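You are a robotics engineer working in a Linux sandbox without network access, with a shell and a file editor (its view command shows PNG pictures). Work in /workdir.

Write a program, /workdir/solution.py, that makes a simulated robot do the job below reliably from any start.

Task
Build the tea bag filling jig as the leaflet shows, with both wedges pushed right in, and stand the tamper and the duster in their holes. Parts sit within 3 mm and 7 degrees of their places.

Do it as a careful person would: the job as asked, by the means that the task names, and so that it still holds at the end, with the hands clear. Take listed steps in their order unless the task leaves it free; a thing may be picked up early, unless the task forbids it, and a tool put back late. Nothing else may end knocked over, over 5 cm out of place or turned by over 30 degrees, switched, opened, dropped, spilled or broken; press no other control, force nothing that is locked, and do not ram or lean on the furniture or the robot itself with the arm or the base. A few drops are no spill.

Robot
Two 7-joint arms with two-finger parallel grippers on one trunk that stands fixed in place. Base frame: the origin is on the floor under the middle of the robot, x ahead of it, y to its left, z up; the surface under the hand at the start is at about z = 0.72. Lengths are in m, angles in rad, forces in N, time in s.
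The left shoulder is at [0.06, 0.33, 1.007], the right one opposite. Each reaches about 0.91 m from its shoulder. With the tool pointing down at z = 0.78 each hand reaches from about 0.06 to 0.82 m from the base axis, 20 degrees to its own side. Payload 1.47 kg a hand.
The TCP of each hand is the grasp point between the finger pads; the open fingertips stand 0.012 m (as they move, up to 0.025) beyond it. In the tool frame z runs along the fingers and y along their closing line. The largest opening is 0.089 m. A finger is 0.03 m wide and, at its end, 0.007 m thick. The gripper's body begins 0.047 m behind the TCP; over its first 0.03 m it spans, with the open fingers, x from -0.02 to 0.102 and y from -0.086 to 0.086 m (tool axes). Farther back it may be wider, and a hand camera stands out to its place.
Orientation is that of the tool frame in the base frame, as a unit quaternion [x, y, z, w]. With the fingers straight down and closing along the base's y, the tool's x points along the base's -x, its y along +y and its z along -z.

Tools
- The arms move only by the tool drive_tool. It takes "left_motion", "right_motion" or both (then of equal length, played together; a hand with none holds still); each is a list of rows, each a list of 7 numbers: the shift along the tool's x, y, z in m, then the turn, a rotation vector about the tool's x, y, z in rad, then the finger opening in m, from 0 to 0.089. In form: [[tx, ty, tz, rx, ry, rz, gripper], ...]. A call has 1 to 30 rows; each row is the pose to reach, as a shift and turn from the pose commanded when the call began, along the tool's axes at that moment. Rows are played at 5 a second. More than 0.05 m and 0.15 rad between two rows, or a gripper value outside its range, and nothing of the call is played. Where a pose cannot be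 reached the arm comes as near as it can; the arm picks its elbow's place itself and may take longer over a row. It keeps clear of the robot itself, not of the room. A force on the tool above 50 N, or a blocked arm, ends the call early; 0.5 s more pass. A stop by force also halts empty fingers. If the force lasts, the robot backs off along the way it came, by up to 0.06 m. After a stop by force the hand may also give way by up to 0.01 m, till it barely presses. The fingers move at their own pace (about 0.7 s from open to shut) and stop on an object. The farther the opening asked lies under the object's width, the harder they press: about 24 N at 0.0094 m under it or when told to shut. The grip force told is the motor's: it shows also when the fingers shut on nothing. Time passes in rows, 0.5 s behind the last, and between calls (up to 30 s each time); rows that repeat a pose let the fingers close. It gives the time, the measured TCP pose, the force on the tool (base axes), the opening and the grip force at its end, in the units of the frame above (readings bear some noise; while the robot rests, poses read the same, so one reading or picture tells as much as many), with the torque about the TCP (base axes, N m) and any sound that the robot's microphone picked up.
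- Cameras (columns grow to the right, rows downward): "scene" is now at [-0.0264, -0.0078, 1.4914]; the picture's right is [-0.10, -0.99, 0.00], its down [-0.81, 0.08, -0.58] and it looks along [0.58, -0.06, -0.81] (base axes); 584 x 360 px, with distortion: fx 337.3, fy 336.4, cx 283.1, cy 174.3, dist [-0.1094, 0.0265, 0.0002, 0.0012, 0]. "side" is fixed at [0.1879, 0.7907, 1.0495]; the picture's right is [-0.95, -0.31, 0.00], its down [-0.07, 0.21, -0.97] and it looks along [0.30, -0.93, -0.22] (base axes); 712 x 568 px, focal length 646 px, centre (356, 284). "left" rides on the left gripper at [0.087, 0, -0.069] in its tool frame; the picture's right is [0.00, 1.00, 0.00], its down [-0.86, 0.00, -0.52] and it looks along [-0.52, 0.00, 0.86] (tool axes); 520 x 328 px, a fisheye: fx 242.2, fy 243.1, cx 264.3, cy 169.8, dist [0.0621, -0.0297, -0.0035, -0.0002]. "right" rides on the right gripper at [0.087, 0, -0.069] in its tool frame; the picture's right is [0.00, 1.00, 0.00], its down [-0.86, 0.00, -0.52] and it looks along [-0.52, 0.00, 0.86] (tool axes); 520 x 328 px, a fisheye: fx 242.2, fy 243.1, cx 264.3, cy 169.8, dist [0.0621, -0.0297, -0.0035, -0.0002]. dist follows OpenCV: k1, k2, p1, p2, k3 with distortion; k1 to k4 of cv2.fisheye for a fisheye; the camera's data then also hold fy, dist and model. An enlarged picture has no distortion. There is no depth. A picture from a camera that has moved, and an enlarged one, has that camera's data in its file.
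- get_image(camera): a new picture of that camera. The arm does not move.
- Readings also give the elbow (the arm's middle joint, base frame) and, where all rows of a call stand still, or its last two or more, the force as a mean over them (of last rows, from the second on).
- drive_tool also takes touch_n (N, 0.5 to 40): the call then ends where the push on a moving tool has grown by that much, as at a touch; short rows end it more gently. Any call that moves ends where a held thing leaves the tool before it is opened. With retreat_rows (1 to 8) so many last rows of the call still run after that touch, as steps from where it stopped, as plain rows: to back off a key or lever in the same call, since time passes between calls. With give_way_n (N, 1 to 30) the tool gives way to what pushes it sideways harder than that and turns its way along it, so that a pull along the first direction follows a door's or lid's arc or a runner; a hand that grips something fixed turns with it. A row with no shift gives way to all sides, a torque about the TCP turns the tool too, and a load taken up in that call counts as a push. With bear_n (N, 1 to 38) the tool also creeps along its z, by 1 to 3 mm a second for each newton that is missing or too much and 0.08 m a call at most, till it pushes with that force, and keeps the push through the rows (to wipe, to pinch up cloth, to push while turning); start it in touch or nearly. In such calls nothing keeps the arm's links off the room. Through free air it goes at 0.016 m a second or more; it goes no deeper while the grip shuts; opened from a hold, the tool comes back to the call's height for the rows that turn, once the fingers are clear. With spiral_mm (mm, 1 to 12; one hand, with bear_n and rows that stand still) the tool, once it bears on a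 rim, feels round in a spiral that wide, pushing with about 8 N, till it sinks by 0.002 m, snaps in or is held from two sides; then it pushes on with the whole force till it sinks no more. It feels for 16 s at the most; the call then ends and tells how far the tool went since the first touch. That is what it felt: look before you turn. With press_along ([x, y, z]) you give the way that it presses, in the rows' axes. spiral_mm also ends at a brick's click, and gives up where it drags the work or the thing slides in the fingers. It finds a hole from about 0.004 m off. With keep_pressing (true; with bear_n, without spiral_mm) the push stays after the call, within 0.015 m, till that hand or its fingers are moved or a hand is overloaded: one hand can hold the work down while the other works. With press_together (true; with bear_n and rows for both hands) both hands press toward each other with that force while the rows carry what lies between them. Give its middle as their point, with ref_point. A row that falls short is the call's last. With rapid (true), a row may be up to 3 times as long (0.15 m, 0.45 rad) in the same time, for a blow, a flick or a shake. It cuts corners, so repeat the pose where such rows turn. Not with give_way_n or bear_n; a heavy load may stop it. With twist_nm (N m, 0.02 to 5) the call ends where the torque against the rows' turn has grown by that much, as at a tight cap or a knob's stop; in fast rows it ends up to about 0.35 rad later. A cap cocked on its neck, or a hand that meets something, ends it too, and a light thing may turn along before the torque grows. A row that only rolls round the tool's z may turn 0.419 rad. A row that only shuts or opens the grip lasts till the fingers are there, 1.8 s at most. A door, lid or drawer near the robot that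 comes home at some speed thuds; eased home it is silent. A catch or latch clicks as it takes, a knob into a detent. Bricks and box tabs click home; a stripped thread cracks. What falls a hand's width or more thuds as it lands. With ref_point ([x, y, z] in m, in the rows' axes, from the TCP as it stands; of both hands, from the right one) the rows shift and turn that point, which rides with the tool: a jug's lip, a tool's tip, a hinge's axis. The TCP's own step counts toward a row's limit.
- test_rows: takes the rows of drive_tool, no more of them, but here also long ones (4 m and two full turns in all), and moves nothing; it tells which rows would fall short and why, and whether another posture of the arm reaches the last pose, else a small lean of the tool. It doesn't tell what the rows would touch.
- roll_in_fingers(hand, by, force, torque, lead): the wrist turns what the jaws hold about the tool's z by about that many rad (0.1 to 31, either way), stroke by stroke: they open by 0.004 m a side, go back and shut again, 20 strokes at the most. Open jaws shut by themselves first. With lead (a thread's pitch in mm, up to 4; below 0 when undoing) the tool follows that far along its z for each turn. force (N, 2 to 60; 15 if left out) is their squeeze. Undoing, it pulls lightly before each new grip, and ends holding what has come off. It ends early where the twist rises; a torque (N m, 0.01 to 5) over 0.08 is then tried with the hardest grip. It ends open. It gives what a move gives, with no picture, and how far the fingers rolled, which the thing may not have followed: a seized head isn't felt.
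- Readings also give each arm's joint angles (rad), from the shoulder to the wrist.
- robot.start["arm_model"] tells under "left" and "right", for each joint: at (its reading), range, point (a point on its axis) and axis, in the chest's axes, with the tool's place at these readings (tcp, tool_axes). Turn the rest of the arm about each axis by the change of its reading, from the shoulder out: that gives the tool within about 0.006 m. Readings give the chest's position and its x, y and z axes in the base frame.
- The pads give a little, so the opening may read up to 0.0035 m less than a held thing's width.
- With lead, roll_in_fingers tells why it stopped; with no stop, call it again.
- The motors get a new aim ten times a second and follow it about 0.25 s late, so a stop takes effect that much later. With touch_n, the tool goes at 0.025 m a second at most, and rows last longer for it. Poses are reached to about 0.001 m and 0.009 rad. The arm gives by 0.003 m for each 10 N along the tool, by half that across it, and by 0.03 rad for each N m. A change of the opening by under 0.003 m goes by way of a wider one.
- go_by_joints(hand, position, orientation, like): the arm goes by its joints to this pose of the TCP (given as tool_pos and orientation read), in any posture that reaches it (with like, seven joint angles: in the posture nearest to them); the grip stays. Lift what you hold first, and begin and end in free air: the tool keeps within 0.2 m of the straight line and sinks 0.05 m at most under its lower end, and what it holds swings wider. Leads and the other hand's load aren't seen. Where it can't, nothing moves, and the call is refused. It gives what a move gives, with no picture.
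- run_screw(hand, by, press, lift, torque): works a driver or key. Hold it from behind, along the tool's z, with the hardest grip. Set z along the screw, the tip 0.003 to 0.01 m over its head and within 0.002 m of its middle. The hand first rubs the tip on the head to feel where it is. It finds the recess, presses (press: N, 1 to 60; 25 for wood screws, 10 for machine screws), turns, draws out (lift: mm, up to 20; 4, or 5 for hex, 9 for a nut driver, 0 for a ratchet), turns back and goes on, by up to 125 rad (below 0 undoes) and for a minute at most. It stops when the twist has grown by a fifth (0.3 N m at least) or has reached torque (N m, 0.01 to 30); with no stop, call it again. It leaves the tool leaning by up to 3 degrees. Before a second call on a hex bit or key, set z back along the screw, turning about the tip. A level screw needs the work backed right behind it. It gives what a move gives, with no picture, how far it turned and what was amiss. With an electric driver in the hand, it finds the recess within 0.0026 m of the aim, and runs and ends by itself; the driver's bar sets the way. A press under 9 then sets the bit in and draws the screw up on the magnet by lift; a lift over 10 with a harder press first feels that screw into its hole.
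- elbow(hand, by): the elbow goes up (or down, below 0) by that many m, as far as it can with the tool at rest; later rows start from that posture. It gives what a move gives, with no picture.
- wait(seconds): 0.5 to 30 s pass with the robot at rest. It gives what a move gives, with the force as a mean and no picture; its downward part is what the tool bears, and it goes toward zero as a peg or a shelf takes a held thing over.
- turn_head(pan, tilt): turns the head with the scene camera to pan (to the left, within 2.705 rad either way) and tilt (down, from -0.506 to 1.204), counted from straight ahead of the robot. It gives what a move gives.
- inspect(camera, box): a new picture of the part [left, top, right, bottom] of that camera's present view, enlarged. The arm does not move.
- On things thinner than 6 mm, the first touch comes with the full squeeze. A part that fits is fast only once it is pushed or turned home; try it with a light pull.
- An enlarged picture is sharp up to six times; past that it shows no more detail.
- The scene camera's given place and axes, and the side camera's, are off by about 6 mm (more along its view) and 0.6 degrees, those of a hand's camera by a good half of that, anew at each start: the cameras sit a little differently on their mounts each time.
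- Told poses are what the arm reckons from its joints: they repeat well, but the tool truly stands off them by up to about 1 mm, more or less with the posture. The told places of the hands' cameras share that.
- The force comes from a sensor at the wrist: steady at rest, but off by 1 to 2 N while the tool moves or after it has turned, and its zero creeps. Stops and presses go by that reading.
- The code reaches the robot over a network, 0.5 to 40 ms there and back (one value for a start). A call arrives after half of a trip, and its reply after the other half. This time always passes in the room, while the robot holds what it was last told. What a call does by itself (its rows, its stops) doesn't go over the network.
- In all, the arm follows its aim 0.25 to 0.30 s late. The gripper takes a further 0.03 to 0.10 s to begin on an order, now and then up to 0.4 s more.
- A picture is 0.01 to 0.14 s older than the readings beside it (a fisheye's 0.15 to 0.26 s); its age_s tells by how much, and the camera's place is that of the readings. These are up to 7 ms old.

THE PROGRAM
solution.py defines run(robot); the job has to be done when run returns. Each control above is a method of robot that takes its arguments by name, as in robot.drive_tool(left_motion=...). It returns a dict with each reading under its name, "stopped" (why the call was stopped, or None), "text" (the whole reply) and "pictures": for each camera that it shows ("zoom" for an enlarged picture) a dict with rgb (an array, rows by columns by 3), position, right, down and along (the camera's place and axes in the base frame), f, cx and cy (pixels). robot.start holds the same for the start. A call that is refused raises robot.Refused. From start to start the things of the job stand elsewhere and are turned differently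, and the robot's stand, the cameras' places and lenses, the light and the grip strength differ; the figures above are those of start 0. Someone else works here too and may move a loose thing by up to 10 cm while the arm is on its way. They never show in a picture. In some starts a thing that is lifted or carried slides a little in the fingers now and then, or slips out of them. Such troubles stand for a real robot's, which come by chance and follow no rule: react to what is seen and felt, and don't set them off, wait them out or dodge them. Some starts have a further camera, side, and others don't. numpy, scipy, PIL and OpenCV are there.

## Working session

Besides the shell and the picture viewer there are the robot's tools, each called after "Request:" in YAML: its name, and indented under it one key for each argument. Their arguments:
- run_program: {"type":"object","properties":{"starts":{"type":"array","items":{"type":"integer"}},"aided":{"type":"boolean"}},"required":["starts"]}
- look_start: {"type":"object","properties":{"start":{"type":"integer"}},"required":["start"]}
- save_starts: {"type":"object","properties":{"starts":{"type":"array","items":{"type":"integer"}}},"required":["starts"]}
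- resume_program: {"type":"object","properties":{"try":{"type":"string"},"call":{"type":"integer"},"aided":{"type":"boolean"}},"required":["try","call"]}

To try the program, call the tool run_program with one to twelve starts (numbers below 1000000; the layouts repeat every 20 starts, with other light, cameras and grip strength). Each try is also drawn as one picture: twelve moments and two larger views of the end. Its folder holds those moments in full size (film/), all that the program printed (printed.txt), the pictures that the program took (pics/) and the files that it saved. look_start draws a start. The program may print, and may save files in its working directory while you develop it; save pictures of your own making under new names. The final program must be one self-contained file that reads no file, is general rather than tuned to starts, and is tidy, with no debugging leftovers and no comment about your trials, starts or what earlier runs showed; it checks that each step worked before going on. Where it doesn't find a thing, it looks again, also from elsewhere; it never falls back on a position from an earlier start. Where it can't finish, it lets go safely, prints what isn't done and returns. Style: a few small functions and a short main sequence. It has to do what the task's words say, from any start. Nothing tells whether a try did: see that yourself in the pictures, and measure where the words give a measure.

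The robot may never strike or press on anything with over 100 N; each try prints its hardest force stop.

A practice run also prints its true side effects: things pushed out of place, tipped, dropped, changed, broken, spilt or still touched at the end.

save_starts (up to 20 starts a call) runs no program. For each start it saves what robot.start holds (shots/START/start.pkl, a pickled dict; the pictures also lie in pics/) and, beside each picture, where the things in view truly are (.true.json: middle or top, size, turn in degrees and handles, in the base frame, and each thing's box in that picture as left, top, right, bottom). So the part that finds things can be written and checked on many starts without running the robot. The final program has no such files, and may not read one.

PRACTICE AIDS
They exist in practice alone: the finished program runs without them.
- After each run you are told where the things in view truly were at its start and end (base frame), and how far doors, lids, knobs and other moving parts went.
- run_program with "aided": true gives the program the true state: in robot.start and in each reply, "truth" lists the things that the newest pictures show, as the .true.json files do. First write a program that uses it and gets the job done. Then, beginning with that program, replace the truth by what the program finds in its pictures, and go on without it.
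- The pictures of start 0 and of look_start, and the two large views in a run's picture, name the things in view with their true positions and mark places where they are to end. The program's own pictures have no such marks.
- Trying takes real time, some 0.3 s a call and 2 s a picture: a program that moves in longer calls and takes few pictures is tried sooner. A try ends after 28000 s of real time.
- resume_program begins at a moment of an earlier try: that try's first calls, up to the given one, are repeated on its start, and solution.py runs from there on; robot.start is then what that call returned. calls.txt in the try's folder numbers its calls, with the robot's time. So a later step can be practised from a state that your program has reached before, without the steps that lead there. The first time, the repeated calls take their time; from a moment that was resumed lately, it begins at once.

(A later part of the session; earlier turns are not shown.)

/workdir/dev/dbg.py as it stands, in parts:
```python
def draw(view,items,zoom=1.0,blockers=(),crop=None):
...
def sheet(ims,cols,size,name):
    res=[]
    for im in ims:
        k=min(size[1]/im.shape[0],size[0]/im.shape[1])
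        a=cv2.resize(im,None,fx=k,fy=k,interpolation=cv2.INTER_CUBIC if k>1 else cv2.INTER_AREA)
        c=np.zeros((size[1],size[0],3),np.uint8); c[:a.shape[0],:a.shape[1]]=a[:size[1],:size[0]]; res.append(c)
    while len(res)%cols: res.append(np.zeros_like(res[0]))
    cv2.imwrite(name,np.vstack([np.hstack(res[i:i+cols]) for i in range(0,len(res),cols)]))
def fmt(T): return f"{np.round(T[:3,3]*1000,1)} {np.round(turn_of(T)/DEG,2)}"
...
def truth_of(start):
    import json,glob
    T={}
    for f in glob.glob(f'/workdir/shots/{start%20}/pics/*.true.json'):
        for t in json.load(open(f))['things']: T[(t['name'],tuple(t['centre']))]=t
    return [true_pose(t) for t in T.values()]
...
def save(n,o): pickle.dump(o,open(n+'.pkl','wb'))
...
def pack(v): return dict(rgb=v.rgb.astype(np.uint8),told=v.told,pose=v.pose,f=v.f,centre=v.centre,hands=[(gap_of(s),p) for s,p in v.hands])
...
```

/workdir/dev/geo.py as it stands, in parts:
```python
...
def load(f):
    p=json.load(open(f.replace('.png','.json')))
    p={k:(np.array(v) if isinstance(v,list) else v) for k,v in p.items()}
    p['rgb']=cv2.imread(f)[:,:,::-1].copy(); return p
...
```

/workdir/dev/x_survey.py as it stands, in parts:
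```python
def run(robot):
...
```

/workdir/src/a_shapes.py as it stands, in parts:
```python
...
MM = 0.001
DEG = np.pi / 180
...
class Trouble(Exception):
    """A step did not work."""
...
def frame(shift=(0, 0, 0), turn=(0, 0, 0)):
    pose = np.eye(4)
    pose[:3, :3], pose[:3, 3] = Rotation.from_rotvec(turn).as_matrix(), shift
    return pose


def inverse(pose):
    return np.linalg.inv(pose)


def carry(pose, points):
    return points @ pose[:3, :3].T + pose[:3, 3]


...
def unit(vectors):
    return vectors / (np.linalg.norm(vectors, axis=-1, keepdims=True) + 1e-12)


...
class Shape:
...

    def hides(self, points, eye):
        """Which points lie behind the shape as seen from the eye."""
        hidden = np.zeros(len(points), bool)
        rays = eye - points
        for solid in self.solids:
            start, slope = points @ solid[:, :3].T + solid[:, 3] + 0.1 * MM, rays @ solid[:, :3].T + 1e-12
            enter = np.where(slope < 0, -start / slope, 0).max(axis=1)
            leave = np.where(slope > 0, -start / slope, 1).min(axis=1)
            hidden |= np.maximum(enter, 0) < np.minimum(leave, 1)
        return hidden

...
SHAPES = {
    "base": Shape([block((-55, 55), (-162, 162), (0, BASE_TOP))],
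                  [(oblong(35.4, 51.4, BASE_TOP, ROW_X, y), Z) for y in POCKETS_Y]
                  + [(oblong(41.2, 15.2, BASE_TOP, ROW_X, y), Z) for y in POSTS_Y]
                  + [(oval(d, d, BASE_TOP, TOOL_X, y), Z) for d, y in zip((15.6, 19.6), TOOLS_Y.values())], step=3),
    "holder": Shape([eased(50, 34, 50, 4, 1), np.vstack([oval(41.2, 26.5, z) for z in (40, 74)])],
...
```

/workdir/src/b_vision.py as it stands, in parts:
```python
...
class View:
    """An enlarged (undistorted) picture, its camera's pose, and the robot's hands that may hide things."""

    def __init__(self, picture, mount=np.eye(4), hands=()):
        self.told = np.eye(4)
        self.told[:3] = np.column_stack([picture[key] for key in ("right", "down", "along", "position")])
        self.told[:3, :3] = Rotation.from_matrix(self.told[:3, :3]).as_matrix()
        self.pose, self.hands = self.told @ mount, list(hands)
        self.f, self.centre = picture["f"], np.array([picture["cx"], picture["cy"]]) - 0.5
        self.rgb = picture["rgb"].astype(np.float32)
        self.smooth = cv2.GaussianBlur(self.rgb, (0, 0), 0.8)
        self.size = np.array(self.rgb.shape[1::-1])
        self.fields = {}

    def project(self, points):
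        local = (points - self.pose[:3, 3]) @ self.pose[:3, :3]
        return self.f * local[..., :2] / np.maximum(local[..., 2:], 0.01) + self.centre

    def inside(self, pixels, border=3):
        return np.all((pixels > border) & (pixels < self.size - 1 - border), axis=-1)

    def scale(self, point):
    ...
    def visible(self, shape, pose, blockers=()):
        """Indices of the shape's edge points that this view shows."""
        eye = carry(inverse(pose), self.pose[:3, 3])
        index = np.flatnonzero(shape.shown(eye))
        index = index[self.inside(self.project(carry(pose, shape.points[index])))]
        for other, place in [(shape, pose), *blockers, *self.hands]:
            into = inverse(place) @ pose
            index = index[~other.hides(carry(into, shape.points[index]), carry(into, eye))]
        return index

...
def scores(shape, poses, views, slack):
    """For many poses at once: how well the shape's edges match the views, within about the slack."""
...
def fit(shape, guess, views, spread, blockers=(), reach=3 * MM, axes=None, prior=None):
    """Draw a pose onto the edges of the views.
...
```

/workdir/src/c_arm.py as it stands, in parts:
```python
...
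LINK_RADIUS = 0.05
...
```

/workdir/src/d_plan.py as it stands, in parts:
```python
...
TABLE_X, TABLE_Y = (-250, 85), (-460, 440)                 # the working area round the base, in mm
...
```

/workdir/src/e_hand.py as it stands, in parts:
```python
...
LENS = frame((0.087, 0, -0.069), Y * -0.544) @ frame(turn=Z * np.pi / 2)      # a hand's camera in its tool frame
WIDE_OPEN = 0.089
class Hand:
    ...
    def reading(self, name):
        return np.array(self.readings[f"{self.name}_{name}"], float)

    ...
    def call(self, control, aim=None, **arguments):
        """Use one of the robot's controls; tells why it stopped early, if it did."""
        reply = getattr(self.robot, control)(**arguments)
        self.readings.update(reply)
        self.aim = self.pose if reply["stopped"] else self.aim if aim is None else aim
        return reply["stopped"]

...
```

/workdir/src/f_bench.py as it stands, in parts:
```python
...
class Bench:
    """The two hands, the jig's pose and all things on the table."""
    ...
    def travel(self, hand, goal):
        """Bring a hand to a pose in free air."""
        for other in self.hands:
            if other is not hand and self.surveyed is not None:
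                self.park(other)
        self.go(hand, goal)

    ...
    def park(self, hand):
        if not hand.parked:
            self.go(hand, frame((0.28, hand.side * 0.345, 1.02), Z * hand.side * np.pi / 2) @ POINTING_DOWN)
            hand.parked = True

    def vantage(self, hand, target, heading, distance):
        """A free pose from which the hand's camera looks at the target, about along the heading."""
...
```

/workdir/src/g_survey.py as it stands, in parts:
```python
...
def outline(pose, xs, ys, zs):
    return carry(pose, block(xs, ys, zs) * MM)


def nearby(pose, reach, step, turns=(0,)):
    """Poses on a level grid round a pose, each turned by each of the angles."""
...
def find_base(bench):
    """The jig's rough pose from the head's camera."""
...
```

```bash
cd /workdir; cat src/e_hand.py src/f_bench.py src/g_survey.py; cat dev/L.py dev/dbg.py dev/x_survey.py
```

```text
# ---------------------------------------------------------------- driving a hand

POINTING_DOWN = frame(turn=Y * np.pi)
LENS = frame((0.087, 0, -0.069), Y * -0.544) @ frame(turn=Z * np.pi / 2)      # a hand's camera in its tool frame
WIDE_OPEN = 0.089


class Hand:
    """One arm with its gripper and camera.  aim is the commanded pose; grasp is the load's pose in the tool."""

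    def __init__(self, robot, name, readings):
        self.robot, self.name, self.readings = robot, name, readings
        self.joints = Joints(robot.start["arm_model"][name], np.array(robot.start["chest position"]))
        self.side = int(self.joints.side)
        self.aim, self.opening, self.mount = self.pose, WIDE_OPEN, np.eye(4)
        self.load = self.grasp = self.grip = None
        self.parked = False

    def reading(self, name):
        return np.array(self.readings[f"{self.name}_{name}"], float)

    @property
    def pose(self):
        return frame(self.reading("tool_pos"), Rotation.from_quat(self.reading("orientation")).as_rotvec())

    @property
    def shape(self):
        return hand_shape(int(np.clip(round(self.reading("finger_gap") / MM), 0, 89)))

    def call(self, control, aim=None, **arguments):
        """Use one of the robot's controls; tells why it stopped early, if it did."""
        reply = getattr(self.robot, control)(**arguments)
        self.readings.update(reply)
        self.aim = self.pose if reply["stopped"] else self.aim if aim is None else aim
        return reply["stopped"]

    def move(self, target, speed=0.12, **options):
        """Go straight to a pose."""
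        change = inverse(self.aim) @ target
        shift, turn = change[:3, 3], turn_of(change)
        count = int(np.clip(np.ceil(max(np.linalg.norm(shift) / speed / 0.2, np.linalg.norm(turn) / 0.08)), 1, 30))
        rows = [[*map(float, np.r_[shift, turn] * (k + 1) / count), float(self.opening)] for k in range(count)]
        return self.call("drive_tool", target, **{f"{self.name}_motion": rows}, **options)

    def rise(self, height, **options):
        return self.move(shifted(self.aim, Z * height), **options)

    def steer(self, target, **options):
        """Move so that the measured pose, rather than the commanded one, comes to the target."""
        return self.move(target @ inverse(self.pose) @ self.aim, **options)

    def swing(self, target, angles):
        """Go to a pose by the joints."""
        return self.call("go_by_joints", target, hand=self.name, position=target[:3, 3].tolist(), like=angles.tolist(),
                         orientation=Rotation.from_matrix(target[:3, :3]).as_quat().tolist())

    def set_fingers(self, opening):
        self.opening = float(np.clip(opening, 0, WIDE_OPEN))
        self.call("drive_tool", **{f"{self.name}_motion": [[0, 0, 0, 0, 0, 0, self.opening]] * 3})

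    def look(self, points, settle=True):
        """An enlarged picture of the points from the hand's camera."""
        if settle:
            self.call("wait", seconds=0.5)
        lens = self.robot.start["pictures"][self.name]
        local = carry(inverse(self.pose @ LENS), points)
        angle = np.arctan2(np.linalg.norm(local[:, :2], axis=1), local[:, 2])[:, None]
        pixels = lens["f"] * unit(local[:, :2]) * angle * (1 + lens["dist"][0] * angle ** 2) + (lens["cx"], lens["cy"])
        size = np.array(lens["rgb"].shape[1::-1])
        middle = np.clip((pixels.min(axis=0) + pixels.max(axis=0)) / 2, 50, size - 50)
        low = np.clip(np.minimum(pixels.min(axis=0) - 6, middle - 40), (70, 0), size)
        high = np.clip(np.maximum(pixels.max(axis=0) + 6, middle + 40), 0, size - (70, 0))
        picture = self.robot.inspect(camera=self.name, box=[int(v) for v in (*low, *high)])["pictures"]["zoom"]
        return View(picture, self.mount, [(self.shape, self.pose)])


# ---------------------------------------------------------------- the bench: what is known, and getting about

class Bench:
    """The two hands, the jig's pose and all things on the table."""

    def __init__(self, robot):
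        self.robot, self.readings = robot, dict(robot.start)
        self.hands = [Hand(robot, name, self.readings) for name in ("right", "left")]
        self.jig, self.things, self.surveyed = None, [], False

    def of_kind(self, kind, seated=False):
        return [thing for thing in self.things if thing.kind == kind and thing.seated == seated]

    def bodies(self, *but):
        """All that stands on the table, without the things named and those in a hand."""
        held = [hand.load for hand in self.hands]
        found = [thing.body for thing in self.things if thing not in but and thing not in held]
        return found if self.surveyed else found + [(UNSURVEYED, self.jig)]

    def walls(self, hand):
        return [(SURROUNDINGS, self.jig), (PARKED[-hand.side], np.eye(4))]

    def room(self, hand, pose, angles, limit):
        """The least gaps of a hand and its load to the things on the table, and of the whole arm to the walls."""
        shapes = [(hand.shape, pose)] + ([(SHAPES[hand.load.kind], pose @ hand.grasp)] if hand.load else [])
        table = min(min(clearance(*shape, self.bodies(), limit), lowest(*shape) - self.jig[2, 3]) for shape in shapes)
        walls = min(clearance(*shape, self.walls(hand), limit) for shape in shapes)
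        return np.array([table, min(walls, link_room(hand.joints, angles, self.walls(hand)))])

    def path_is_free(self, hand, postures):
        """Whether the arm keeps its distance while its joints run through the postures."""
        ends = hand.joints.forward(postures[[0, -1]])[0]
        walls = min(self.room(hand, *end, 0.03)[1] for end in zip(ends, postures[[0, -1]]))
        needed = np.array([0.018, min(0.025, walls - 0.003)])
        path = np.vstack([np.linspace(a, b, 2 + int(np.max(np.abs(b - a) * (30, 30, 20, 30, 15, 15, 6))))
                          for a, b in zip(postures, postures[1:])])
        poses = hand.joints.forward(path)[0]
        if poses[:, 2, 3].min() < ends[:, 2, 3].min() - 0.04:
            return False
        order = np.argsort(np.arange(len(path)) % 5, kind="stable")
        return all(np.all(self.room(hand, poses[k], path[k], 0.03) >= needed) for k in order)

    def routes(self, hand, goal):
        """Ways to a pose: up, across by the joints (if need be by way of the open middle), and down."""
        def lifts(pose):
            raised = np.array([shifted(pose, Z * height) for height in np.arange(0, 0.25, 0.02)])
            angles, costs = hand.joints.solve(raised)
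            return [(p, q) for p, q, cost in zip(raised, angles, costs)
                    if np.isfinite(cost) and self.room(hand, p, q, 0.03)[0] > 0.022][:7:2]

        def inward(pose):
            middle = np.array([0.42, self.jig[1, 3] + hand.side * 0.2, max(pose[2, 3], 1.0)])
            return shifted(pose, (middle - pose[:3, 3]) * 0.6)

        now = hand.reading("joint angles")
        starts = [(hand.aim, now)] if self.room(hand, hand.aim, now, 0.03)[0] > 0.022 else []
        starts += [start for start in lifts(hand.aim) if abs(start[1][6] - now[6]) < 1]
        pairs = sorted(product(starts, lifts(goal)), key=lambda pair: pair[0][0][2, 3] + pair[1][0][2, 3])
        for detour in ((), (0,), (1,), (0, 1)):
            for pair in pairs:
                vias = [inward(pair[k][0]) for k in detour]
                angles, costs = hand.joints.solve(np.array(vias + [goal]))
                if np.all(np.isfinite(costs[:-1])):
                    yield [pair[0], *zip(vias, angles), pair[1]]

    def travel(self, hand, goal):
        """Bring a hand to a pose in free air."""
        for other in self.hands:
            if other is not hand and self.surveyed is not None:
                self.park(other)
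        self.go(hand, goal)

    def go(self, hand, goal):
        hand.parked = False
        for route in self.routes(hand, goal):
            if self.path_is_free(hand, np.array([angles for _, angles in route])):
                stop = route[0][0] is not hand.aim and hand.move(route[0][0], speed=0.15)
                for pose, angles in route[1:]:
                    stop = stop or hand.swing(pose, angles)
                stop = stop or (route[-1][0][2, 3] > goal[2, 3] + MM and hand.move(goal))
                if stop:
                    raise Trouble(f"the {hand.name} hand was stopped on its way: {stop}")
                return
        raise Trouble(f"the {hand.name} hand has no free way")

    def park(self, hand):
        if not hand.parked:
            self.go(hand, frame((0.28, hand.side * 0.345, 1.02), Z * hand.side * np.pi / 2) @ POINTING_DOWN)
            hand.parked = True

    def vantage(self, hand, target, heading, distance):
        """A free pose from which the hand's camera looks at the target, about along the heading."""
        options = []
        for swerve, pitch, scale in product((0, -20, 20, -45, 45), (65, 55, 75, 45), (1, 0.85, 1.15)):
            pose = frame(turn=Z * (heading + swerve * DEG)) @ frame(turn=Y * (pitch - 59) * DEG) @ POINTING_DOWN
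            pose = shifted(pose, target - carry(pose @ LENS, Z * distance * scale))
            options.append((pose, abs(swerve) / 40 + abs(pitch - 65) / 30 + 3 * abs(scale - 1)))
        angles, costs = hand.joints.solve(np.array([pose for pose, _ in options]))
        costs += [cost for _, cost in options]
        for k in np.argsort(costs):
            if np.isfinite(costs[k]) and np.all(self.room(hand, options[k][0], angles[k], 0.04) > (0.035, 0.02)):
                return options[k][0]
        return None


# ---------------------------------------------------------------- finding the things

def outline(pose, xs, ys, zs):
    return carry(pose, block(xs, ys, zs) * MM)


def nearby(pose, reach, step, turns=(0,)):
    """Poses on a level grid round a pose, each turned by each of the angles."""
    span = np.arange(-reach, reach + step / 2, step)
    poses = np.array([frame(pose[:3, 3], Z * turn) @ shifted(pose, -pose[:3, 3]) for turn in turns])
    poses = np.repeat(poses[None], len(span) ** 2, axis=0)
    poses[:, :, :2, 3] += np.array(list(product(span, span)))[:, None]
    return poses.reshape(-1, 4, 4)


def find_base(bench):
    """The jig's rough pose from the head's camera."""
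    lens, shape = bench.robot.start["pictures"]["scene"], SHAPES["base"]
    height, width = lens["rgb"].shape[:2]
    for pan, tilt in ((-0.15, 0.95), (-0.4, 0.9), (0.15, 0.9)):
        bench.hands[0].call("turn_head", pan=pan, tilt=tilt)
        bench.hands[0].call("wait", seconds=0.5)
        box = [int(v) for v in (0.25 * width, 0.15 * height, 0.75 * width, 0.75 * height)]
        view = View(bench.robot.inspect(camera="scene", box=box)["pictures"]["zoom"])
        poses = nearby(frame((0.6, -0.05, 0.72)), 0.26, 0.008)
        pose = poses[scores(shape, poses, [view], 8 * MM).argmax()]
        poses = nearby(pose, 0.012, 0.003, np.arange(-8, 9, 2) * DEG)
        match = fit(shape, poses[scores(shape, poses, [view], 4 * MM).argmax()], [view],
                    (0.02, 0.02, 0.001, 0.002, 0.002, 0.1), reach=5 * MM)
        if match.quality > 0.55:
            return match.pose
    raise Trouble("the jig's base is not to be seen")


def survey_views(bench, hand):
    """Wide pictures of the hand's side of the table, from three directions."""
    views = []
    for heading, y in ((20, 0.2), (90, 0.2), (-80, 0.02)):
        target = carry(bench.jig, np.array([-0.08, hand.side * y, 0]))
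        pose = bench.vantage(hand, target, hand.side * heading * DEG, 0.42)
        if pose is not None:
            bench.travel(hand, pose)
            views.append(hand.look(outline(frame(target), (-400, 400), (-400, 400), (0,))))
    return views


def calibrate(bench, views):
    """Work out the jig's pose and how the hands' cameras sit on their mounts, from views of the base."""
    shape, sightings = SHAPES["base"], []
    for k, hand in enumerate(bench.hands):
        for view in views[hand]:
            poses = nearby(bench.jig, 0.03, 0.003)
            match = fit(shape, poses[scores(shape, poses, [view], 3 * MM).argmax()], [view],
                        (0.02, 0.02, 0.01, 0.02, 0.02, 0.03), reach=5 * MM)
            if match.quality > 0.65 and match.seen > 0.4:
                points = shape.points[view.visible(shape, match.pose)[::12]]
                sightings.append((k, view, points, view.project(carry(match.pose, points))))
    if min(sum(k == seen for seen, *_ in sightings) for k in (0, 1)) < 2:
        raise Trouble("the hands' cameras do not see the base well enough")

    def unpack(values):
        return frame(values[:3], Z * values[3]), [frame(v[:3], v[3:]) for v in values[4:].reshape(2, 6)]

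    def errors(values):
        jig, mounts = unpack(values)
        misses = [values[4:] / np.tile([3 * MM] * 3 + [0.3 * DEG] * 3, 2), [(values[2] - 0.72) / (3 * MM)]]
        for k, view, points, pixels in sightings:
            view.pose = view.told @ mounts[k]
            misses.append((view.project(carry(jig, points)) - pixels).ravel() * 6 / np.sqrt(len(points)))
        return np.concatenate(misses)

    bench.jig, mounts = unpack(least_squares(errors, np.r_[bench.jig[:3, 3], np.zeros(13)], x_scale=0.01).x)
    for hand, mount in zip(bench.hands, mounts):
        hand.mount = mount
        for view in views[hand]:
            view.pose = view.told @ mount

import glob,pickle,sys
for _f in sorted(glob.glob('/workdir/src/*.py'))+['/workdir/dev/dbg.py']:
    exec(compile(open(_f).read(),_f,'exec'))
np.set_printoptions(suppress=True,linewidth=200)
def draw(view,items,zoom=1.0,blockers=(),crop=None):
    im=cv2.resize(view.rgb.astype(np.uint8)[:,:,::-1],None,fx=zoom,fy=zoom,interpolation=cv2.INTER_CUBIC).copy()
    allpx=[]
    for it in items:
        shape,pose=it[:2]; col=it[2] if len(it)>2 else (0,255,0)
        idx=view.visible(shape,pose,[b for b in blockers if b[1] is not pose])
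        px=(view.project(carry(pose,shape.points[idx]))+0.5)*zoom-0.5; allpx.append(px)
        for u,v in px: cv2.circle(im,(int(round(u*16)),int(round(v*16))),10,col,-1,cv2.LINE_AA,4)
    if crop is not None:
        px=np.vstack(allpx); lo=np.maximum(px.min(0)-crop,0).astype(int); hi=(px.max(0)+crop).astype(int); im=im[lo[1]:hi[1],lo[0]:hi[0]]
    return im
def sheet(ims,cols,size,name):
    res=[]
    for im in ims:
        k=min(size[1]/im.shape[0],size[0]/im.shape[1])
        a=cv2.resize(im,None,fx=k,fy=k,interpolation=cv2.INTER_CUBIC if k>1 else cv2.INTER_AREA)
        c=np.zeros((size[1],size[0],3),np.uint8); c[:a.shape[0],:a.shape[1]]=a[:size[1],:size[0]]; res.append(c)
    while len(res)%cols: res.append(np.zeros_like(res[0]))
    cv2.imwrite(name,np.vstack([np.hstack(res[i:i+cols]) for i in range(0,len(res),cols)]))
def fmt(T): return f"{np.round(T[:3,3]*1000,1)} {np.round(turn_of(T)/DEG,2)}"
KIND={'jig base':'base','bag holder':'holder','upright':'upright','funnel bar':'bar','locking wedge':'wedge','leaf funnel':'funnel','leaf tamper':'tamper','leaf duster':'duster'}
def true_pose(t):
    k=KIND[t['name']]
    return k,frame([*t['centre'][:2],t['foot_top_z'][0]],Z*DEG*(t['yaw']+(90 if k=='base' else 0)))
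def truth_of(start):
    import json,glob
    T={}
    for f in glob.glob(f'/workdir/shots/{start%20}/pics/*.true.json'):
        for t in json.load(open(f))['things']: T[(t['name'],tuple(t['centre']))]=t
    return [true_pose(t) for t in T.values()]
import pickle
def log(*a):
    with open('log.txt','a') as f: print(*a,file=f)
def save(n,o): pickle.dump(o,open(n+'.pkl','wb'))
def gap_of(shape): return int(round((shape.bounds[0][0][1])*2000))
def pack(v): return dict(rgb=v.rgb.astype(np.uint8),told=v.told,pose=v.pose,f=v.f,centre=v.centre,hands=[(gap_of(s),p) for s,p in v.hands])
def unpack_view(d):
    T=d['told']; v=View(dict(rgb=d['rgb'],right=T[:3,0],down=T[:3,1],along=T[:3,2],position=T[:3,3],f=d['f'],cx=d['centre'][0]+.5,cy=d['centre'][1]+.5),inverse(T)@d['pose'],[(hand_shape(g),p) for g,p in d['hands']])
    return v
def run(robot):
    t0=time.time()
    bench=Bench(robot); bench.jig=find_base(bench); print('coarse',fmt(bench.jig))
    for hand in bench.hands[::-1]: bench.park(hand)
    views={hand:survey_views(bench,hand) for hand in bench.hands}
    calibrate(bench,views)
    print('jig',fmt(bench.jig),[fmt(h.mount) for h in bench.hands],[len(v) for v in views.values()],'t',bench.readings['clock'],round(time.time()-t0))
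    for h in bench.hands:
        for v in views[h]: log(h.name,v.f,v.centre,fmt(inverse(v.hands[0][1]@LENS)@v.told))
    save('survey',dict(jig=bench.jig,views=[pack(v) for h in bench.hands for v in views[h]]))
```

```bash
cd /workdir; ls runs/006_start14 runs/006_start14/pics runs/006_start9/pics; cat runs/006_start9/log.txt; cat runs/006_start14/calls.txt | cut -c1-200 | head -50; cat dev/mont.py
```

```text
runs/006_start14:
calls.txt
film
film.png
pics
printed.txt
solution.py

runs/006_start14/pics:
000_left.json
000_left.png
000_right.json
000_right.png
000_scene.json
000_scene.png
000_side.json
000_side.png
003_zoom.json
003_zoom.png
010_zoom.json
010_zoom.png
014_zoom.json
014_zoom.png
018_zoom.json
018_zoom.png
023_zoom.json
023_zoom.png
027_zoom.json
027_zoom.png
031_zoom.json
031_zoom.png

runs/006_start9/pics:
000_left.json
000_left.png
000_right.json
000_right.png
000_scene.json
000_scene.png
000_side.json
000_side.png
003_zoom.json
003_zoom.png
009_zoom.json
009_zoom.png
013_zoom.json
013_zoom.png
017_zoom.json
017_zoom.png
022_zoom.json
022_zoom.png
025_zoom.json
025_zoom.png
029_zoom.json
029_zoom.png
right 212.9 [269.6 271.6] [-0.8  1.2  0.1] [ 0.07 -0.   -0.05]
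right 212.9 [269.6 297.3] [-0.1  1.4  0.3] [ 0.05 -0.04  0.  ]
right 212.9 [269.6 284.7] [ 0.   0.4 -0.1] [0.13 0.08 0.02]
left 212.9 [269.6 272.6] [0.  1.6 0.1] [ 0.13  0.06 -0.03]
left 212.9 [269.6 297.3] [-1.2  1.  -0.3] [ 0.14  0.02 -0.05]
left 212.9 [269.6 302. ] [ 1.   0.5 -0.5] [ 0.05 -0.03 -0.06]
1 1.2 s turn_head
2 2.2 s wait
3 2.3 s inspect
4 5.2 s go_by_joints
5 11.0 s go_by_joints
6 13.8 s go_by_joints
7 14.8 s wait
8 14.8 s inspect
9 17.2 s go_by_joints
10 18.2 s wait
11 18.2 s inspect
12 23.8 s go_by_joints
13 24.8 s wait
14 24.9 s inspect
15 30.2 s go_by_joints
16 32.4 s go_by_joints
17 33.4 s wait
18 33.4 s inspect
19 35.9 s go_by_joints
20 36.9 s wait
21 36.9 s inspect
22 41.7 s go_by_joints
23 42.8 s wait
24 42.8 s inspect
import sys,cv2,numpy as np
out=sys.argv[1]; cols=int(sys.argv[2]); sc=float(sys.argv[3])
ims=[cv2.imread(f) for f in sys.argv[4:]]
h,w=[int(round(x*sc)) for x in ims[0].shape[:2]]
res=[]
for im in ims:
    k=min(h/im.shape[0],w/im.shape[1])
    a=cv2.resize(im,None,fx=k,fy=k,interpolation=cv2.INTER_CUBIC if k>1 else cv2.INTER_AREA)
    c=np.zeros((h,w,3),np.uint8); c[:a.shape[0],:a.shape[1]]=a[:h,:w]; res.append(c)
while len(res)%cols: res.append(np.zeros((h,w,3),np.uint8))
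cv2.imwrite(out,np.vstack([np.hstack(res[i:i+cols]) for i in range(0,len(res),cols)]))
```

View /workdir/start0/pics/000_scene.png

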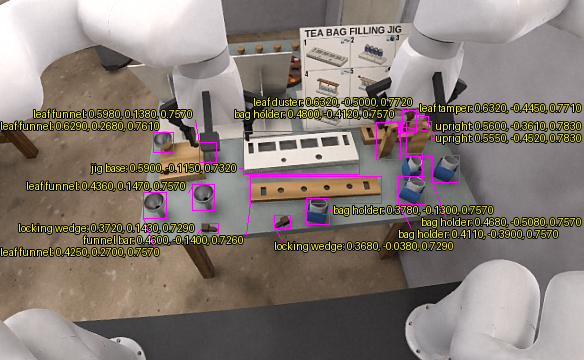

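```bash
cd /workdir; python dev/mont.py v/a.png 3 1.0 runs/006_start14/pics/0{10,14,18,23,27,31}_zoom.png; cat runs/006_start14/printed.txt | tail -5; cat runs/006_start14/pics/010_zoom.json; cat runs/006_start14/pics/000_right.json
```

```text
    calibrate(bench,views)
    ~~~~~~~~~^^^^^^^^^^^^^
  File "solution.py", line 836, in calibrate
    raise Trouble("the hands' cameras do not see the base well enough")
<run_path>.Trouble: the hands' cameras do not see the base well enough
{"position": [0.4085, -0.1668, 1.1015], "right": [0.342, 0.9397, -0.0037], "down": [0.8518, -0.3082, 0.4236], "along": [0.3969, -0.148, -0.9058], "f": 212.9, "cx": 270.1, "cy": 273.1, "age_s": 0.173}{"position": [0.2963, -0.259, 1.1379], "right": [0.0, 1.0, -0.0003], "down": [0.8564, 0.0001, 0.5165], "along": [0.5165, -0.0003, -0.8564], "f": 242.2, "cx": 264.3, "cy": 169.8, "fy": 243.1, "dist": [0.0621, -0.0297, -0.0035, -0.0002], "model": "fisheye", "age_s": 0.174}
```

View /workdir/v/a.png

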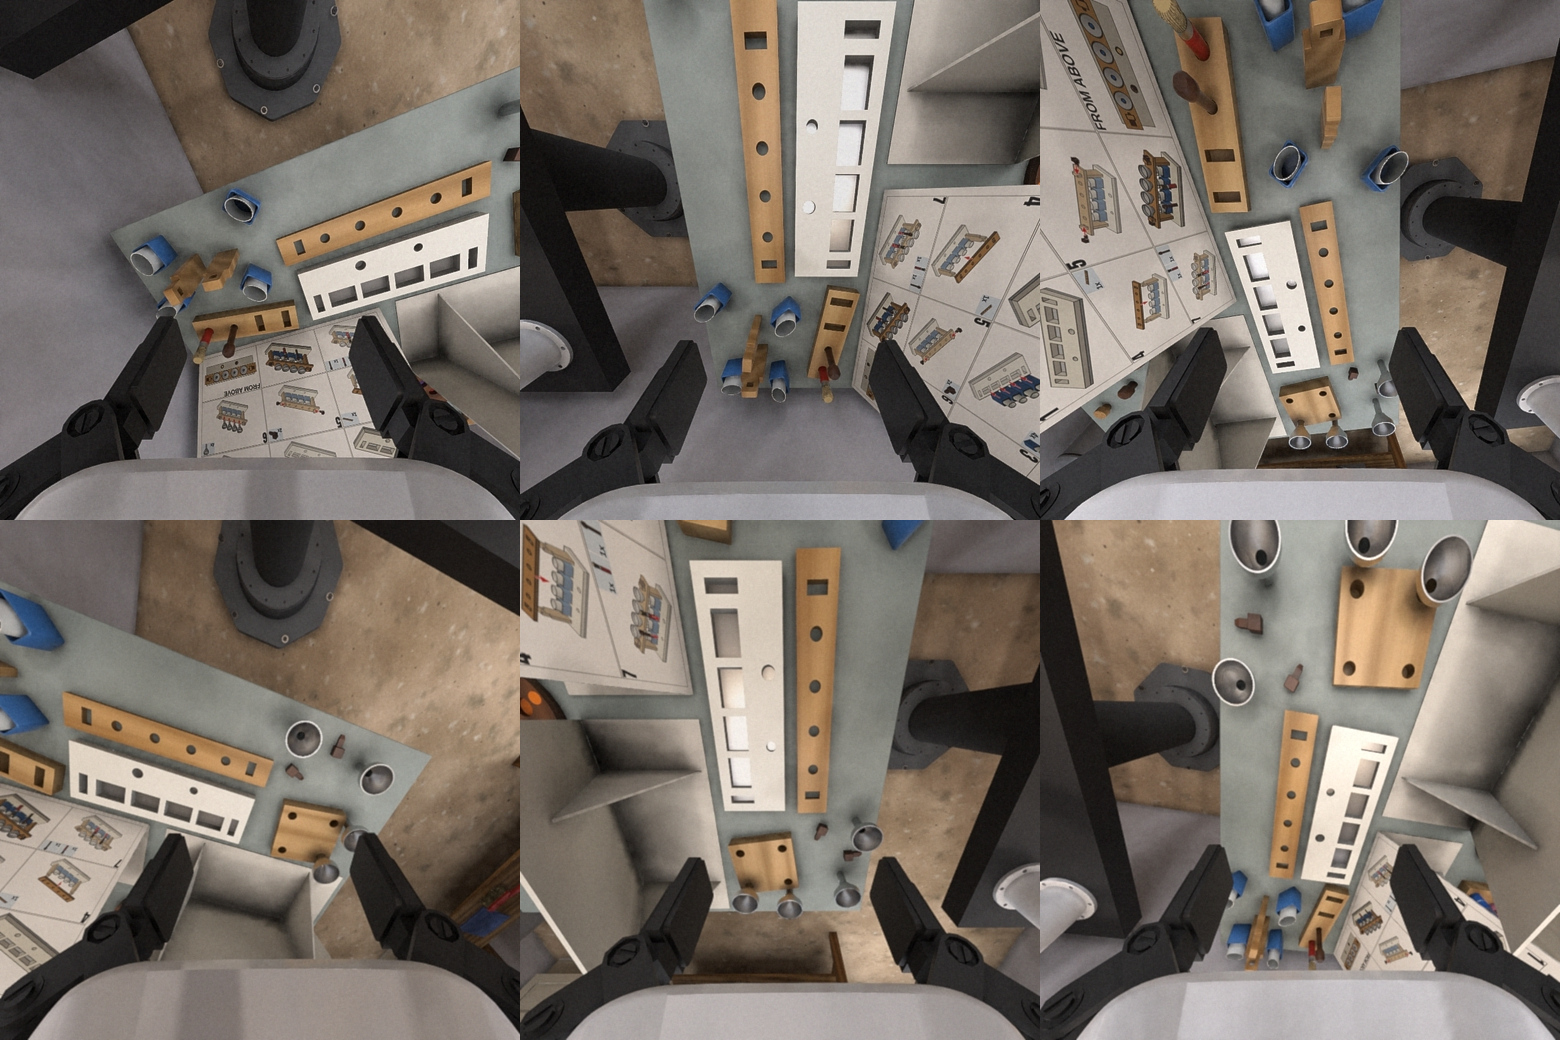

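```bash
cd /workdir; cat runs/006_start14/printed.txt | head -3; cat >> dev/dbg.py <<'E'
def load_pic(path):
    import json
    d=json.load(open(path.replace('.png','.json'))); d['rgb']=cv2.imread(path)[:,:,::-1].copy(); return d
E
cat > dev/t5.py <<'E'
exec(open('/workdir/dev/L.py').read())
base=[p for k,p in truth_of(14) if k=='base'][0]; print(fmt(base))
sh=SHAPES['base']
ims=[]
for n in ('003','010','014','018','023','027','031'):
    v=View(load_pic(f'runs/006_start14/pics/{n}_zoom.png'))
    poses=nearby(base,0.03,0.003); s=scores(sh,poses,[v],3*MM)
    m=fit(sh,poses[s.argmax()],[v],(0.02, 0.02, 0.01, 0.02, 0.02, 0.03),reach=5*MM)
    print(n,round(s.max(),2),fmt(m.pose),round(m.quality,2),round(m.seen,2))
    ims.append(draw(v,[(sh,m.pose)],2,crop=20))
sheet(ims,4,(400,400),'v/a.png')
E
python dev/t5.py
```

```text
coarse [656.  -27.5 720.3] [-0.   -0.03  0.16]
Traceback (most recent call last):
[640. -15. 720.] [0. 0. 0.]
003 0.83 [646.3 -27.6 732.4] [ 0.01 -0.92 -0.02] 0.98 1.0
010 0.91 [638.8 -16.5 723.6] [-0.35 -0.28 -0.12] 0.98 1.0
014 0.84 [637.9 -14.4 723. ] [-0.25 -0.51 -0.06] 0.98 0.95
018 0.86 [641.6 -14.4 723.9] [ 0.15 -0.44  0.03] 0.91 1.0
023 0.88 [639.5 -14.9 722.6] [ 0.26 -0.74  0.2 ] 0.94 1.0
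027 0.87 [639.1 -13.1 719.8] [ 0.13 -0.64 -0.06] 0.98 1.0
031 0.91 [639.1 -18.5 719.9] [-0.43 -0.45  0.  ] 0.93 1.0
```

```bash
cd /workdir; python - <<'E'
import re
p='src/b_vision.py'; s=open(p).read()
s=s.replace('''    """An enlarged (undistorted) picture, its camera's pose, and the robot's hands that may hide things."""

    def __init__(self, picture, mount=np.eye(4), hands=()):''','''    """An enlarged (undistorted) picture, its camera's pose, and a mask of where the robot is not in the way."""

    def __init__(self, picture, mount):''')
s=s.replace("self.pose, self.hands = self.told @ mount, list(hands)","self.pose = self.told @ mount")
s=s.replace('''        self.fields = {}

''','''        self.free, self.fields = np.ones(self.size[::-1], bool), {}

    def mask(self, hands, balls):
        """Leave out what the hands' shapes and the balls round the arms' links hide."""
        cells = np.stack(np.meshgrid(*(np.arange(2, n, 4) for n in self.size)), axis=-1)
        rays = unit(np.c_[cells.reshape(-1, 2) - self.centre, np.full(cells.size // 2, self.f)]) @ self.told[:3, :3].T
        eye = self.told[:3, 3]
        along = np.maximum(rays @ (balls - eye).T, 0)
        hidden = np.any(np.sum((balls - eye) ** 2, axis=1) - along ** 2 < LINK_RADIUS ** 2, axis=1)
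        for shape, pose in hands:
            hidden |= shape.hides(carry(inverse(pose), eye + 1.5 * rays), carry(inverse(pose), eye), 0.99)
        hidden = cv2.dilate(hidden.reshape(cells.shape[:2]).astype(np.uint8), np.ones((3, 3)))
        self.free = cv2.resize(hidden, self.size.tolist(), interpolation=cv2.INTER_NEAREST) == 0
        return self

''',1)
s=s.replace('''        return np.all((pixels > border) & (pixels < self.size - 1 - border), axis=-1)
''','''        kept = np.clip(pixels, border, self.size - 1 - border)
        return np.all(kept == pixels, axis=-1) & self.free[kept[..., 1].astype(int), kept[..., 0].astype(int)]
''')
s=s.replace("[(shape, pose), *blockers, *self.hands]","[(shape, pose), *blockers]")
open(p,'w').write(s)
p='src/a_shapes.py'; s=open(p).read()
s=s.replace('''    def hides(self, points, eye):
        """Which points lie behind the shape as seen from the eye."""''','''    def hides(self, points, eye, share=1.0):
        """For which points the shape lies within this share of the way to the eye."""''')
s=s.replace("np.minimum(leave, 1)","np.minimum(leave, share)")
open(p,'w').write(s)

p='src/e_hand.py'; s=open(p).read()
s=s[:s.index("    def look(self")].rstrip()+"\n"
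open(p,'w').write(s)

p='src/f_bench.py'; s=open(p).read()
s=s.replace('''        self.jig, self.things, self.surveyed = None, [], False
''','''        self.jig, self.things, self.surveyed = None, [], False
        self.mounts = {camera: np.eye(4) for camera in ("scene", "right", "left")}
        self.head = None

    def enlarge(self, camera, box):
        picture = self.robot.inspect(camera=camera, box=[int(v) for v in box])["pictures"]["zoom"]
        balls = np.vstack([hand.joints.balls(hand.reading("joint angles")[None])[0] for hand in self.hands])
        return View(picture, self.mounts[camera]).mask([(hand.shape, hand.pose) for hand in self.hands], balls)

    def look(self, camera, points):
        """An enlarged picture of the points."""
        lens = self.robot.start["pictures"][camera]
        poses = {"scene": self.head, **{hand.name: hand.pose @ LENS for hand in self.hands}}
        local = carry(inverse(poses[camera] @ self.mounts[camera]), points)
        radius = np.arctan2(np.linalg.norm(local[:, :2], axis=1), local[:, 2])[:, None]
        radius = np.tan(np.minimum(radius, 1)) if camera == "scene" else radius
        pixels = lens["f"] * unit(local[:, :2]) * radius * (1 + lens["dist"][0] * radius ** 2) + (lens["cx"], lens["cy"])
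        size, edge = np.array(lens["rgb"].shape[1::-1]), np.array([0 if camera == "scene" else 70, 0])
        low, high = np.maximum(pixels.min(axis=0) - 6, edge), np.minimum(pixels.max(axis=0) + 6, size - edge)
        middle = np.clip((low + high) / 2, 30, size - 30)
        return self.enlarge(camera, np.r_[np.minimum(low, middle - 30), np.maximum(high, middle + 30)])
''')
s=s.replace("if other is not hand and self.surveyed is not None:","if other is not hand:")
open(p,'w').write(s)
p='src/e_hand.py'; s=open(p).read()
s=s.replace("self.aim, self.opening, self.mount = self.pose, WIDE_OPEN, np.eye(4)","self.aim, self.opening = self.pose, WIDE_OPEN")
s=s.replace('''    def set_fingers(''','''    def rest(self, seconds=0.5):
        self.call("wait", seconds=seconds)

    def set_fingers(''')
open(p,'w').write(s)

p='src/g_survey.py'; s=open(p).read()
s=s[:s.index("def find_base")]+'''def find_base(bench):
    """The jig's rough pose from the head's camera."""
    shape = SHAPES["base"]
    height, width = bench.robot.start["pictures"]["scene"]["rgb"].shape[:2]
    for pan, tilt in ((-0.15, 0.95), (-0.4, 0.9), (0.15, 0.9)):
        bench.hands[0].call("turn_head", pan=pan, tilt=tilt)
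        bench.hands[0].rest()
        view = bench.enlarge("scene", (0.25 * width, 0.15 * height, 0.75 * width, 0.75 * height))
        poses = nearby(frame((0.6, -0.05, 0.72)), 0.26, 0.008)
        pose = poses[scores(shape, poses, [view], 8 * MM).argmax()]
        poses = nearby(pose, 0.012, 0.003, np.arange(-8, 9, 2) * DEG)
        match = fit(shape, poses[scores(shape, poses, [view], 4 * MM).argmax()], [view],
                    (0.02, 0.02, 0.001, 0.002, 0.002, 0.1), reach=5 * MM)
        if match.quality > 0.55:
            bench.head = head_pose(bench, view)
            return match.pose
    raise Trouble("the jig's base is not to be seen")


def head_pose(bench, view):
    return View(bench.robot.get_image(camera="scene")["pictures"]["scene"], np.eye(4)).told


def survey_views(bench):
    """Pictures of the whole table, by camera: from the head, and from each hand in three directions."""
    views = {camera: [] for camera in bench.mounts}
    for hand in bench.hands[::-1]:
        bench.park(hand)
    for y in (-290, 0, 270):
        views["scene"].append(bench.look("scene", outline(bench.jig, TABLE_X, (y - 180, y + 180), (0, 100))))
    for hand in bench.hands:
        for heading, y, ys in ((20, 200, (-160, 440)), (90, 200, (-50, 440)), (-80, 120, (-160, 300))):
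            target = carry(bench.jig, np.array([-80, hand.side * y, 0]) * MM)
            pose = bench.vantage(hand, target, hand.side * heading * DEG, 0.45)
            if pose is not None:
                bench.travel(hand, pose)
                hand.rest()
                views[hand.name].append(bench.look(hand.name, outline(bench.jig, TABLE_X, hand.side * np.array(ys), (0,))))
    return views


def calibrate(bench, views):
    """Work out the jig's pose and how the cameras sit on their mounts, from views of the base."""
    shape, sightings = SHAPES["base"], []
    for camera in views:
        for view in views[camera]:
            poses = nearby(bench.jig, 0.036, 0.003)
            match = fit(shape, poses[scores(shape, poses, [view], 3 * MM).argmax()], [view],
                        (0.02, 0.02, 0.01, 0.02, 0.02, 0.03), reach=5 * MM)
            if match.quality > 0.65 and match.seen > 0.4:
                points = shape.points[view.visible(shape, match.pose)[::12]]
                sightings.append((camera, view, points, view.project(carry(match.pose, points))))
    if {camera for camera, *_ in sightings} != set(views):
        raise Trouble("the cameras do not see the base well enough")
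    spreads = np.ravel([np.repeat((3 * MM, 0.3 * DEG), 3) * (2 if camera == "scene" else 1) for camera in views])

    def unpack(values):
        mounts = [frame(v[:3], v[3:]) for v in values[4:].reshape(-1, 6)]
        return frame(values[:3], Z * values[3]), dict(zip(views, mounts))

    def errors(values):
        jig, mounts = unpack(values)
        misses = [values[4:] / spreads, [(values[2] - 0.72) / (3 * MM)]]
        for camera, view, points, pixels in sightings:
            view.pose = view.told @ mounts[camera]
            misses.append((view.project(carry(jig, points)) - pixels).ravel() * 6 / np.sqrt(len(points)))
        return np.concatenate(misses)

    bench.jig, bench.mounts = unpack(least_squares(errors, np.r_[bench.jig[:3, 3], 0, 0 * spreads], x_scale=0.01).x)
    for camera in views:
        for view in views[camera]:
            view.pose = view.told @ bench.mounts[camera]
'''
open(p,'w').write(s)

p='dev/dbg.py'; s=open(p).read()
s=s[:s.index("def gap_of")]+'''def pack(v): return dict(rgb=v.rgb.astype(np.uint8),told=v.told,pose=v.pose,f=v.f,centre=v.centre,free=np.packbits(v.free))
def unpack_view(d):
    T=d['told']; v=View(dict(rgb=d['rgb'],right=T[:3,0],down=T[:3,1],along=T[:3,2],position=T[:3,3],f=d['f'],cx=d['centre'][0]+.5,cy=d['centre'][1]+.5),inverse(T)@d['pose'])
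    v.free=np.unpackbits(d['free'])[:v.free.size].reshape(v.free.shape)>0
    return v
def load_pic(path):
    import json
    d=json.load(open(path.replace('.png','.json'))); d['rgb']=cv2.imread(path)[:,:,::-1].copy(); return d
'''
open(p,'w').write(s)
open('dev/x_survey.py','w').write('''def run(robot):
    t0=time.time()
    bench=Bench(robot); bench.jig=find_base(bench); coarse=bench.jig
    views=survey_views(bench)
    save('survey',dict(jig=bench.jig,views={c:[pack(v) for v in views[c]] for c in views}))
    calibrate(bench,views)
    print('jig',fmt(bench.jig),[len(v) for v in views.values()],'t',bench.readings['clock'],round(time.time()-t0))
''')
E
cat runs/006_start14/pics/003_zoom.json; echo; cat runs/006_start14/pics/000_scene.json; dev/build.sh dbg x_survey
```

```text
{"position": [-0.0266, -0.0113, 1.4917], "right": [-0.1485, -0.9889, 0.0], "down": [-0.8036, 0.1207, -0.5828], "along": [0.5763, -0.0865, -0.8126], "f": 463.5, "cx": 277.0, "cy": 200.7, "age_s": 0.105}
{"position": [-0.0245, 0.0033, 1.4933], "right": [0.0423, -0.9991, 0.0], "down": [-0.7993, -0.0338, -0.6], "along": [0.5995, 0.0254, -0.8], "f": 292.0, "cx": 283.1, "cy": 174.3, "fy": 291.3, "dist": [-0.1094, 0.0265, 0.0002, 0.0012, 0], "model": "radial", "age_s": 0.12}934 solution.py
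```

Request:
run_program:
  starts: [14]

```text
start 14: the program ran to its end; ended at 45 s after 28 calls; force stops 0; side effects: none; picture: runs/007_start14/film.png
truly, at the start (base frame, m): jig base middle [0.64, -0.015, 0.732], turned -90.0 degrees; bag holder middle [0.462, -0.396, 0.757], turned -170.0 degrees; bag holder middle [0.569, -0.252, 0.757], turned -136.0 degrees; bag holder middle [0.554, -0.411, 0.757], turned 104.0 degrees; bag holder middle [0.437, -0.223, 0.757], turned -139.0 degrees; upright middle [0.511, -0.287, 0.783], turned 173.0 degrees; upright middle [0.509, -0.347, 0.783], turned -90.0 degrees; funnel bar middle [0.537, -0.019, 0.726], turned -89.0 degrees; locking wedge middle [0.516, 0.203, 0.729], turned -111.0 degrees; locking wedge middle [0.442, 0.256, 0.729], turned 4.0 degrees; leaf funnel middle [0.576, 0.34, 0.757], turned -131.0 degrees; leaf funnel middle [0.663, 0.319, 0.761], turned -82.0 degrees; leaf funnel middle [0.446, 0.177, 0.757], turned -163.0 degrees; leaf funnel middle [0.463, 0.31, 0.757], turned 178.0 degrees; leaf tamper middle [0.656, -0.337, 0.771], turned -99.0 degrees; leaf duster middle [0.648, -0.391, 0.772], turned -99.0 degrees
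truly, at the end (base frame, m): jig base middle [0.64, -0.015, 0.732], turned -90.0 degrees; bag holder middle [0.462, -0.396, 0.757], turned -170.0 degrees; bag holder middle [0.569, -0.252, 0.757], turned -136.0 degrees; bag holder middle [0.554, -0.411, 0.757], turned 104.0 degrees; bag holder middle [0.437, -0.223, 0.757], turned -139.0 degrees; upright middle [0.511, -0.287, 0.783], turned 173.0 degrees; upright middle [0.509, -0.347, 0.783], turned -90.0 degrees; funnel bar middle [0.537, -0.019, 0.726], turned -89.0 degrees; locking wedge middle [0.516, 0.203, 0.729], turned -111.0 degrees; locking wedge middle [0.442, 0.256, 0.729], turned 4.0 degrees; leaf funnel middle [0.576, 0.34, 0.757], turned -131.0 degrees; leaf funnel middle [0.663, 0.319, 0.761], turned -82.0 degrees; leaf funnel middle [0.446, 0.177, 0.757], turned -163.0 degrees; leaf funnel middle [0.463, 0.31, 0.757], turned 178.0 degrees; leaf tamper middle [0.656, -0.337, 0.771], turned -99.0 degrees; leaf duster middle [0.648, -0.391, 0.772], turned -99.0 degrees
jig [639.1 -14.8 721.8] [0.   0.   0.18] [3, 3, 3] t 45.0 38
```

```bash
cd /workdir; python - <<'E'
p='src/g_survey.py'; s=open(p).read()
s=s.replace("bench.head = head_pose(bench, view)","bench.head = view.told")
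s=s.replace('''def head_pose(bench, view):
    return View(bench.robot.get_image(camera="scene")["pictures"]["scene"], np.eye(4)).told


''','')
open(p,'w').write(s)
E
cat > dev/t5.py <<'E'
exec(open('/workdir/dev/L.py').read())
d=pickle.load(open(sys.argv[1]+'/survey.pkl','rb'))
ims=[]
for c,vs in d['views'].items():
    for v in map(unpack_view,vs):
        im=v.rgb.astype(np.uint8)[:,:,::-1].copy(); im[~v.free]=im[~v.free]//2+np.array([100,0,100],np.uint8); ims.append(im); print(c,v.f,v.centre,fmt(v.told))
sheet(ims,3,(520,480),'v/a.png')
E
python dev/t5.py runs/007_start14
```

```text
scene 843.4 [ 76.3 258.4] [ -26.7  -11.3 1491.5] [-99.58 115.61 -37.06]
scene 822.9 [345.5 227.9] [ -26.7  -11.3 1491.5] [-99.58 115.61 -37.06]
scene 776.4 [607.5 200. ] [ -26.7  -11.3 1491.5] [-99.58 115.61 -37.06]
right 270.2 [225.9 315.5] [ 396.2 -162.3 1128.2] [129.45  90.46  20.18]
right 455.1 [264.  320.8] [ 576.1  -37.5 1128.5] [154.91   0.41   0.03]
right 467.1 [288.8 269.2] [ 542.8 -336.3 1128.2] [ 15.14 172.64  38.86]
left 271.4 [297.6 315. ] [ 395.5  106.5 1128. ] [ 93.44 133.77  30.05]
left 450.6 [258.9 323. ] [ 574.   -19.  1127.6] [  -0.26 -175.66  -39.24]
left 472.8 [231.1 269.3] [ 542.  279. 1128.] [154.27  13.28   2.98]
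```

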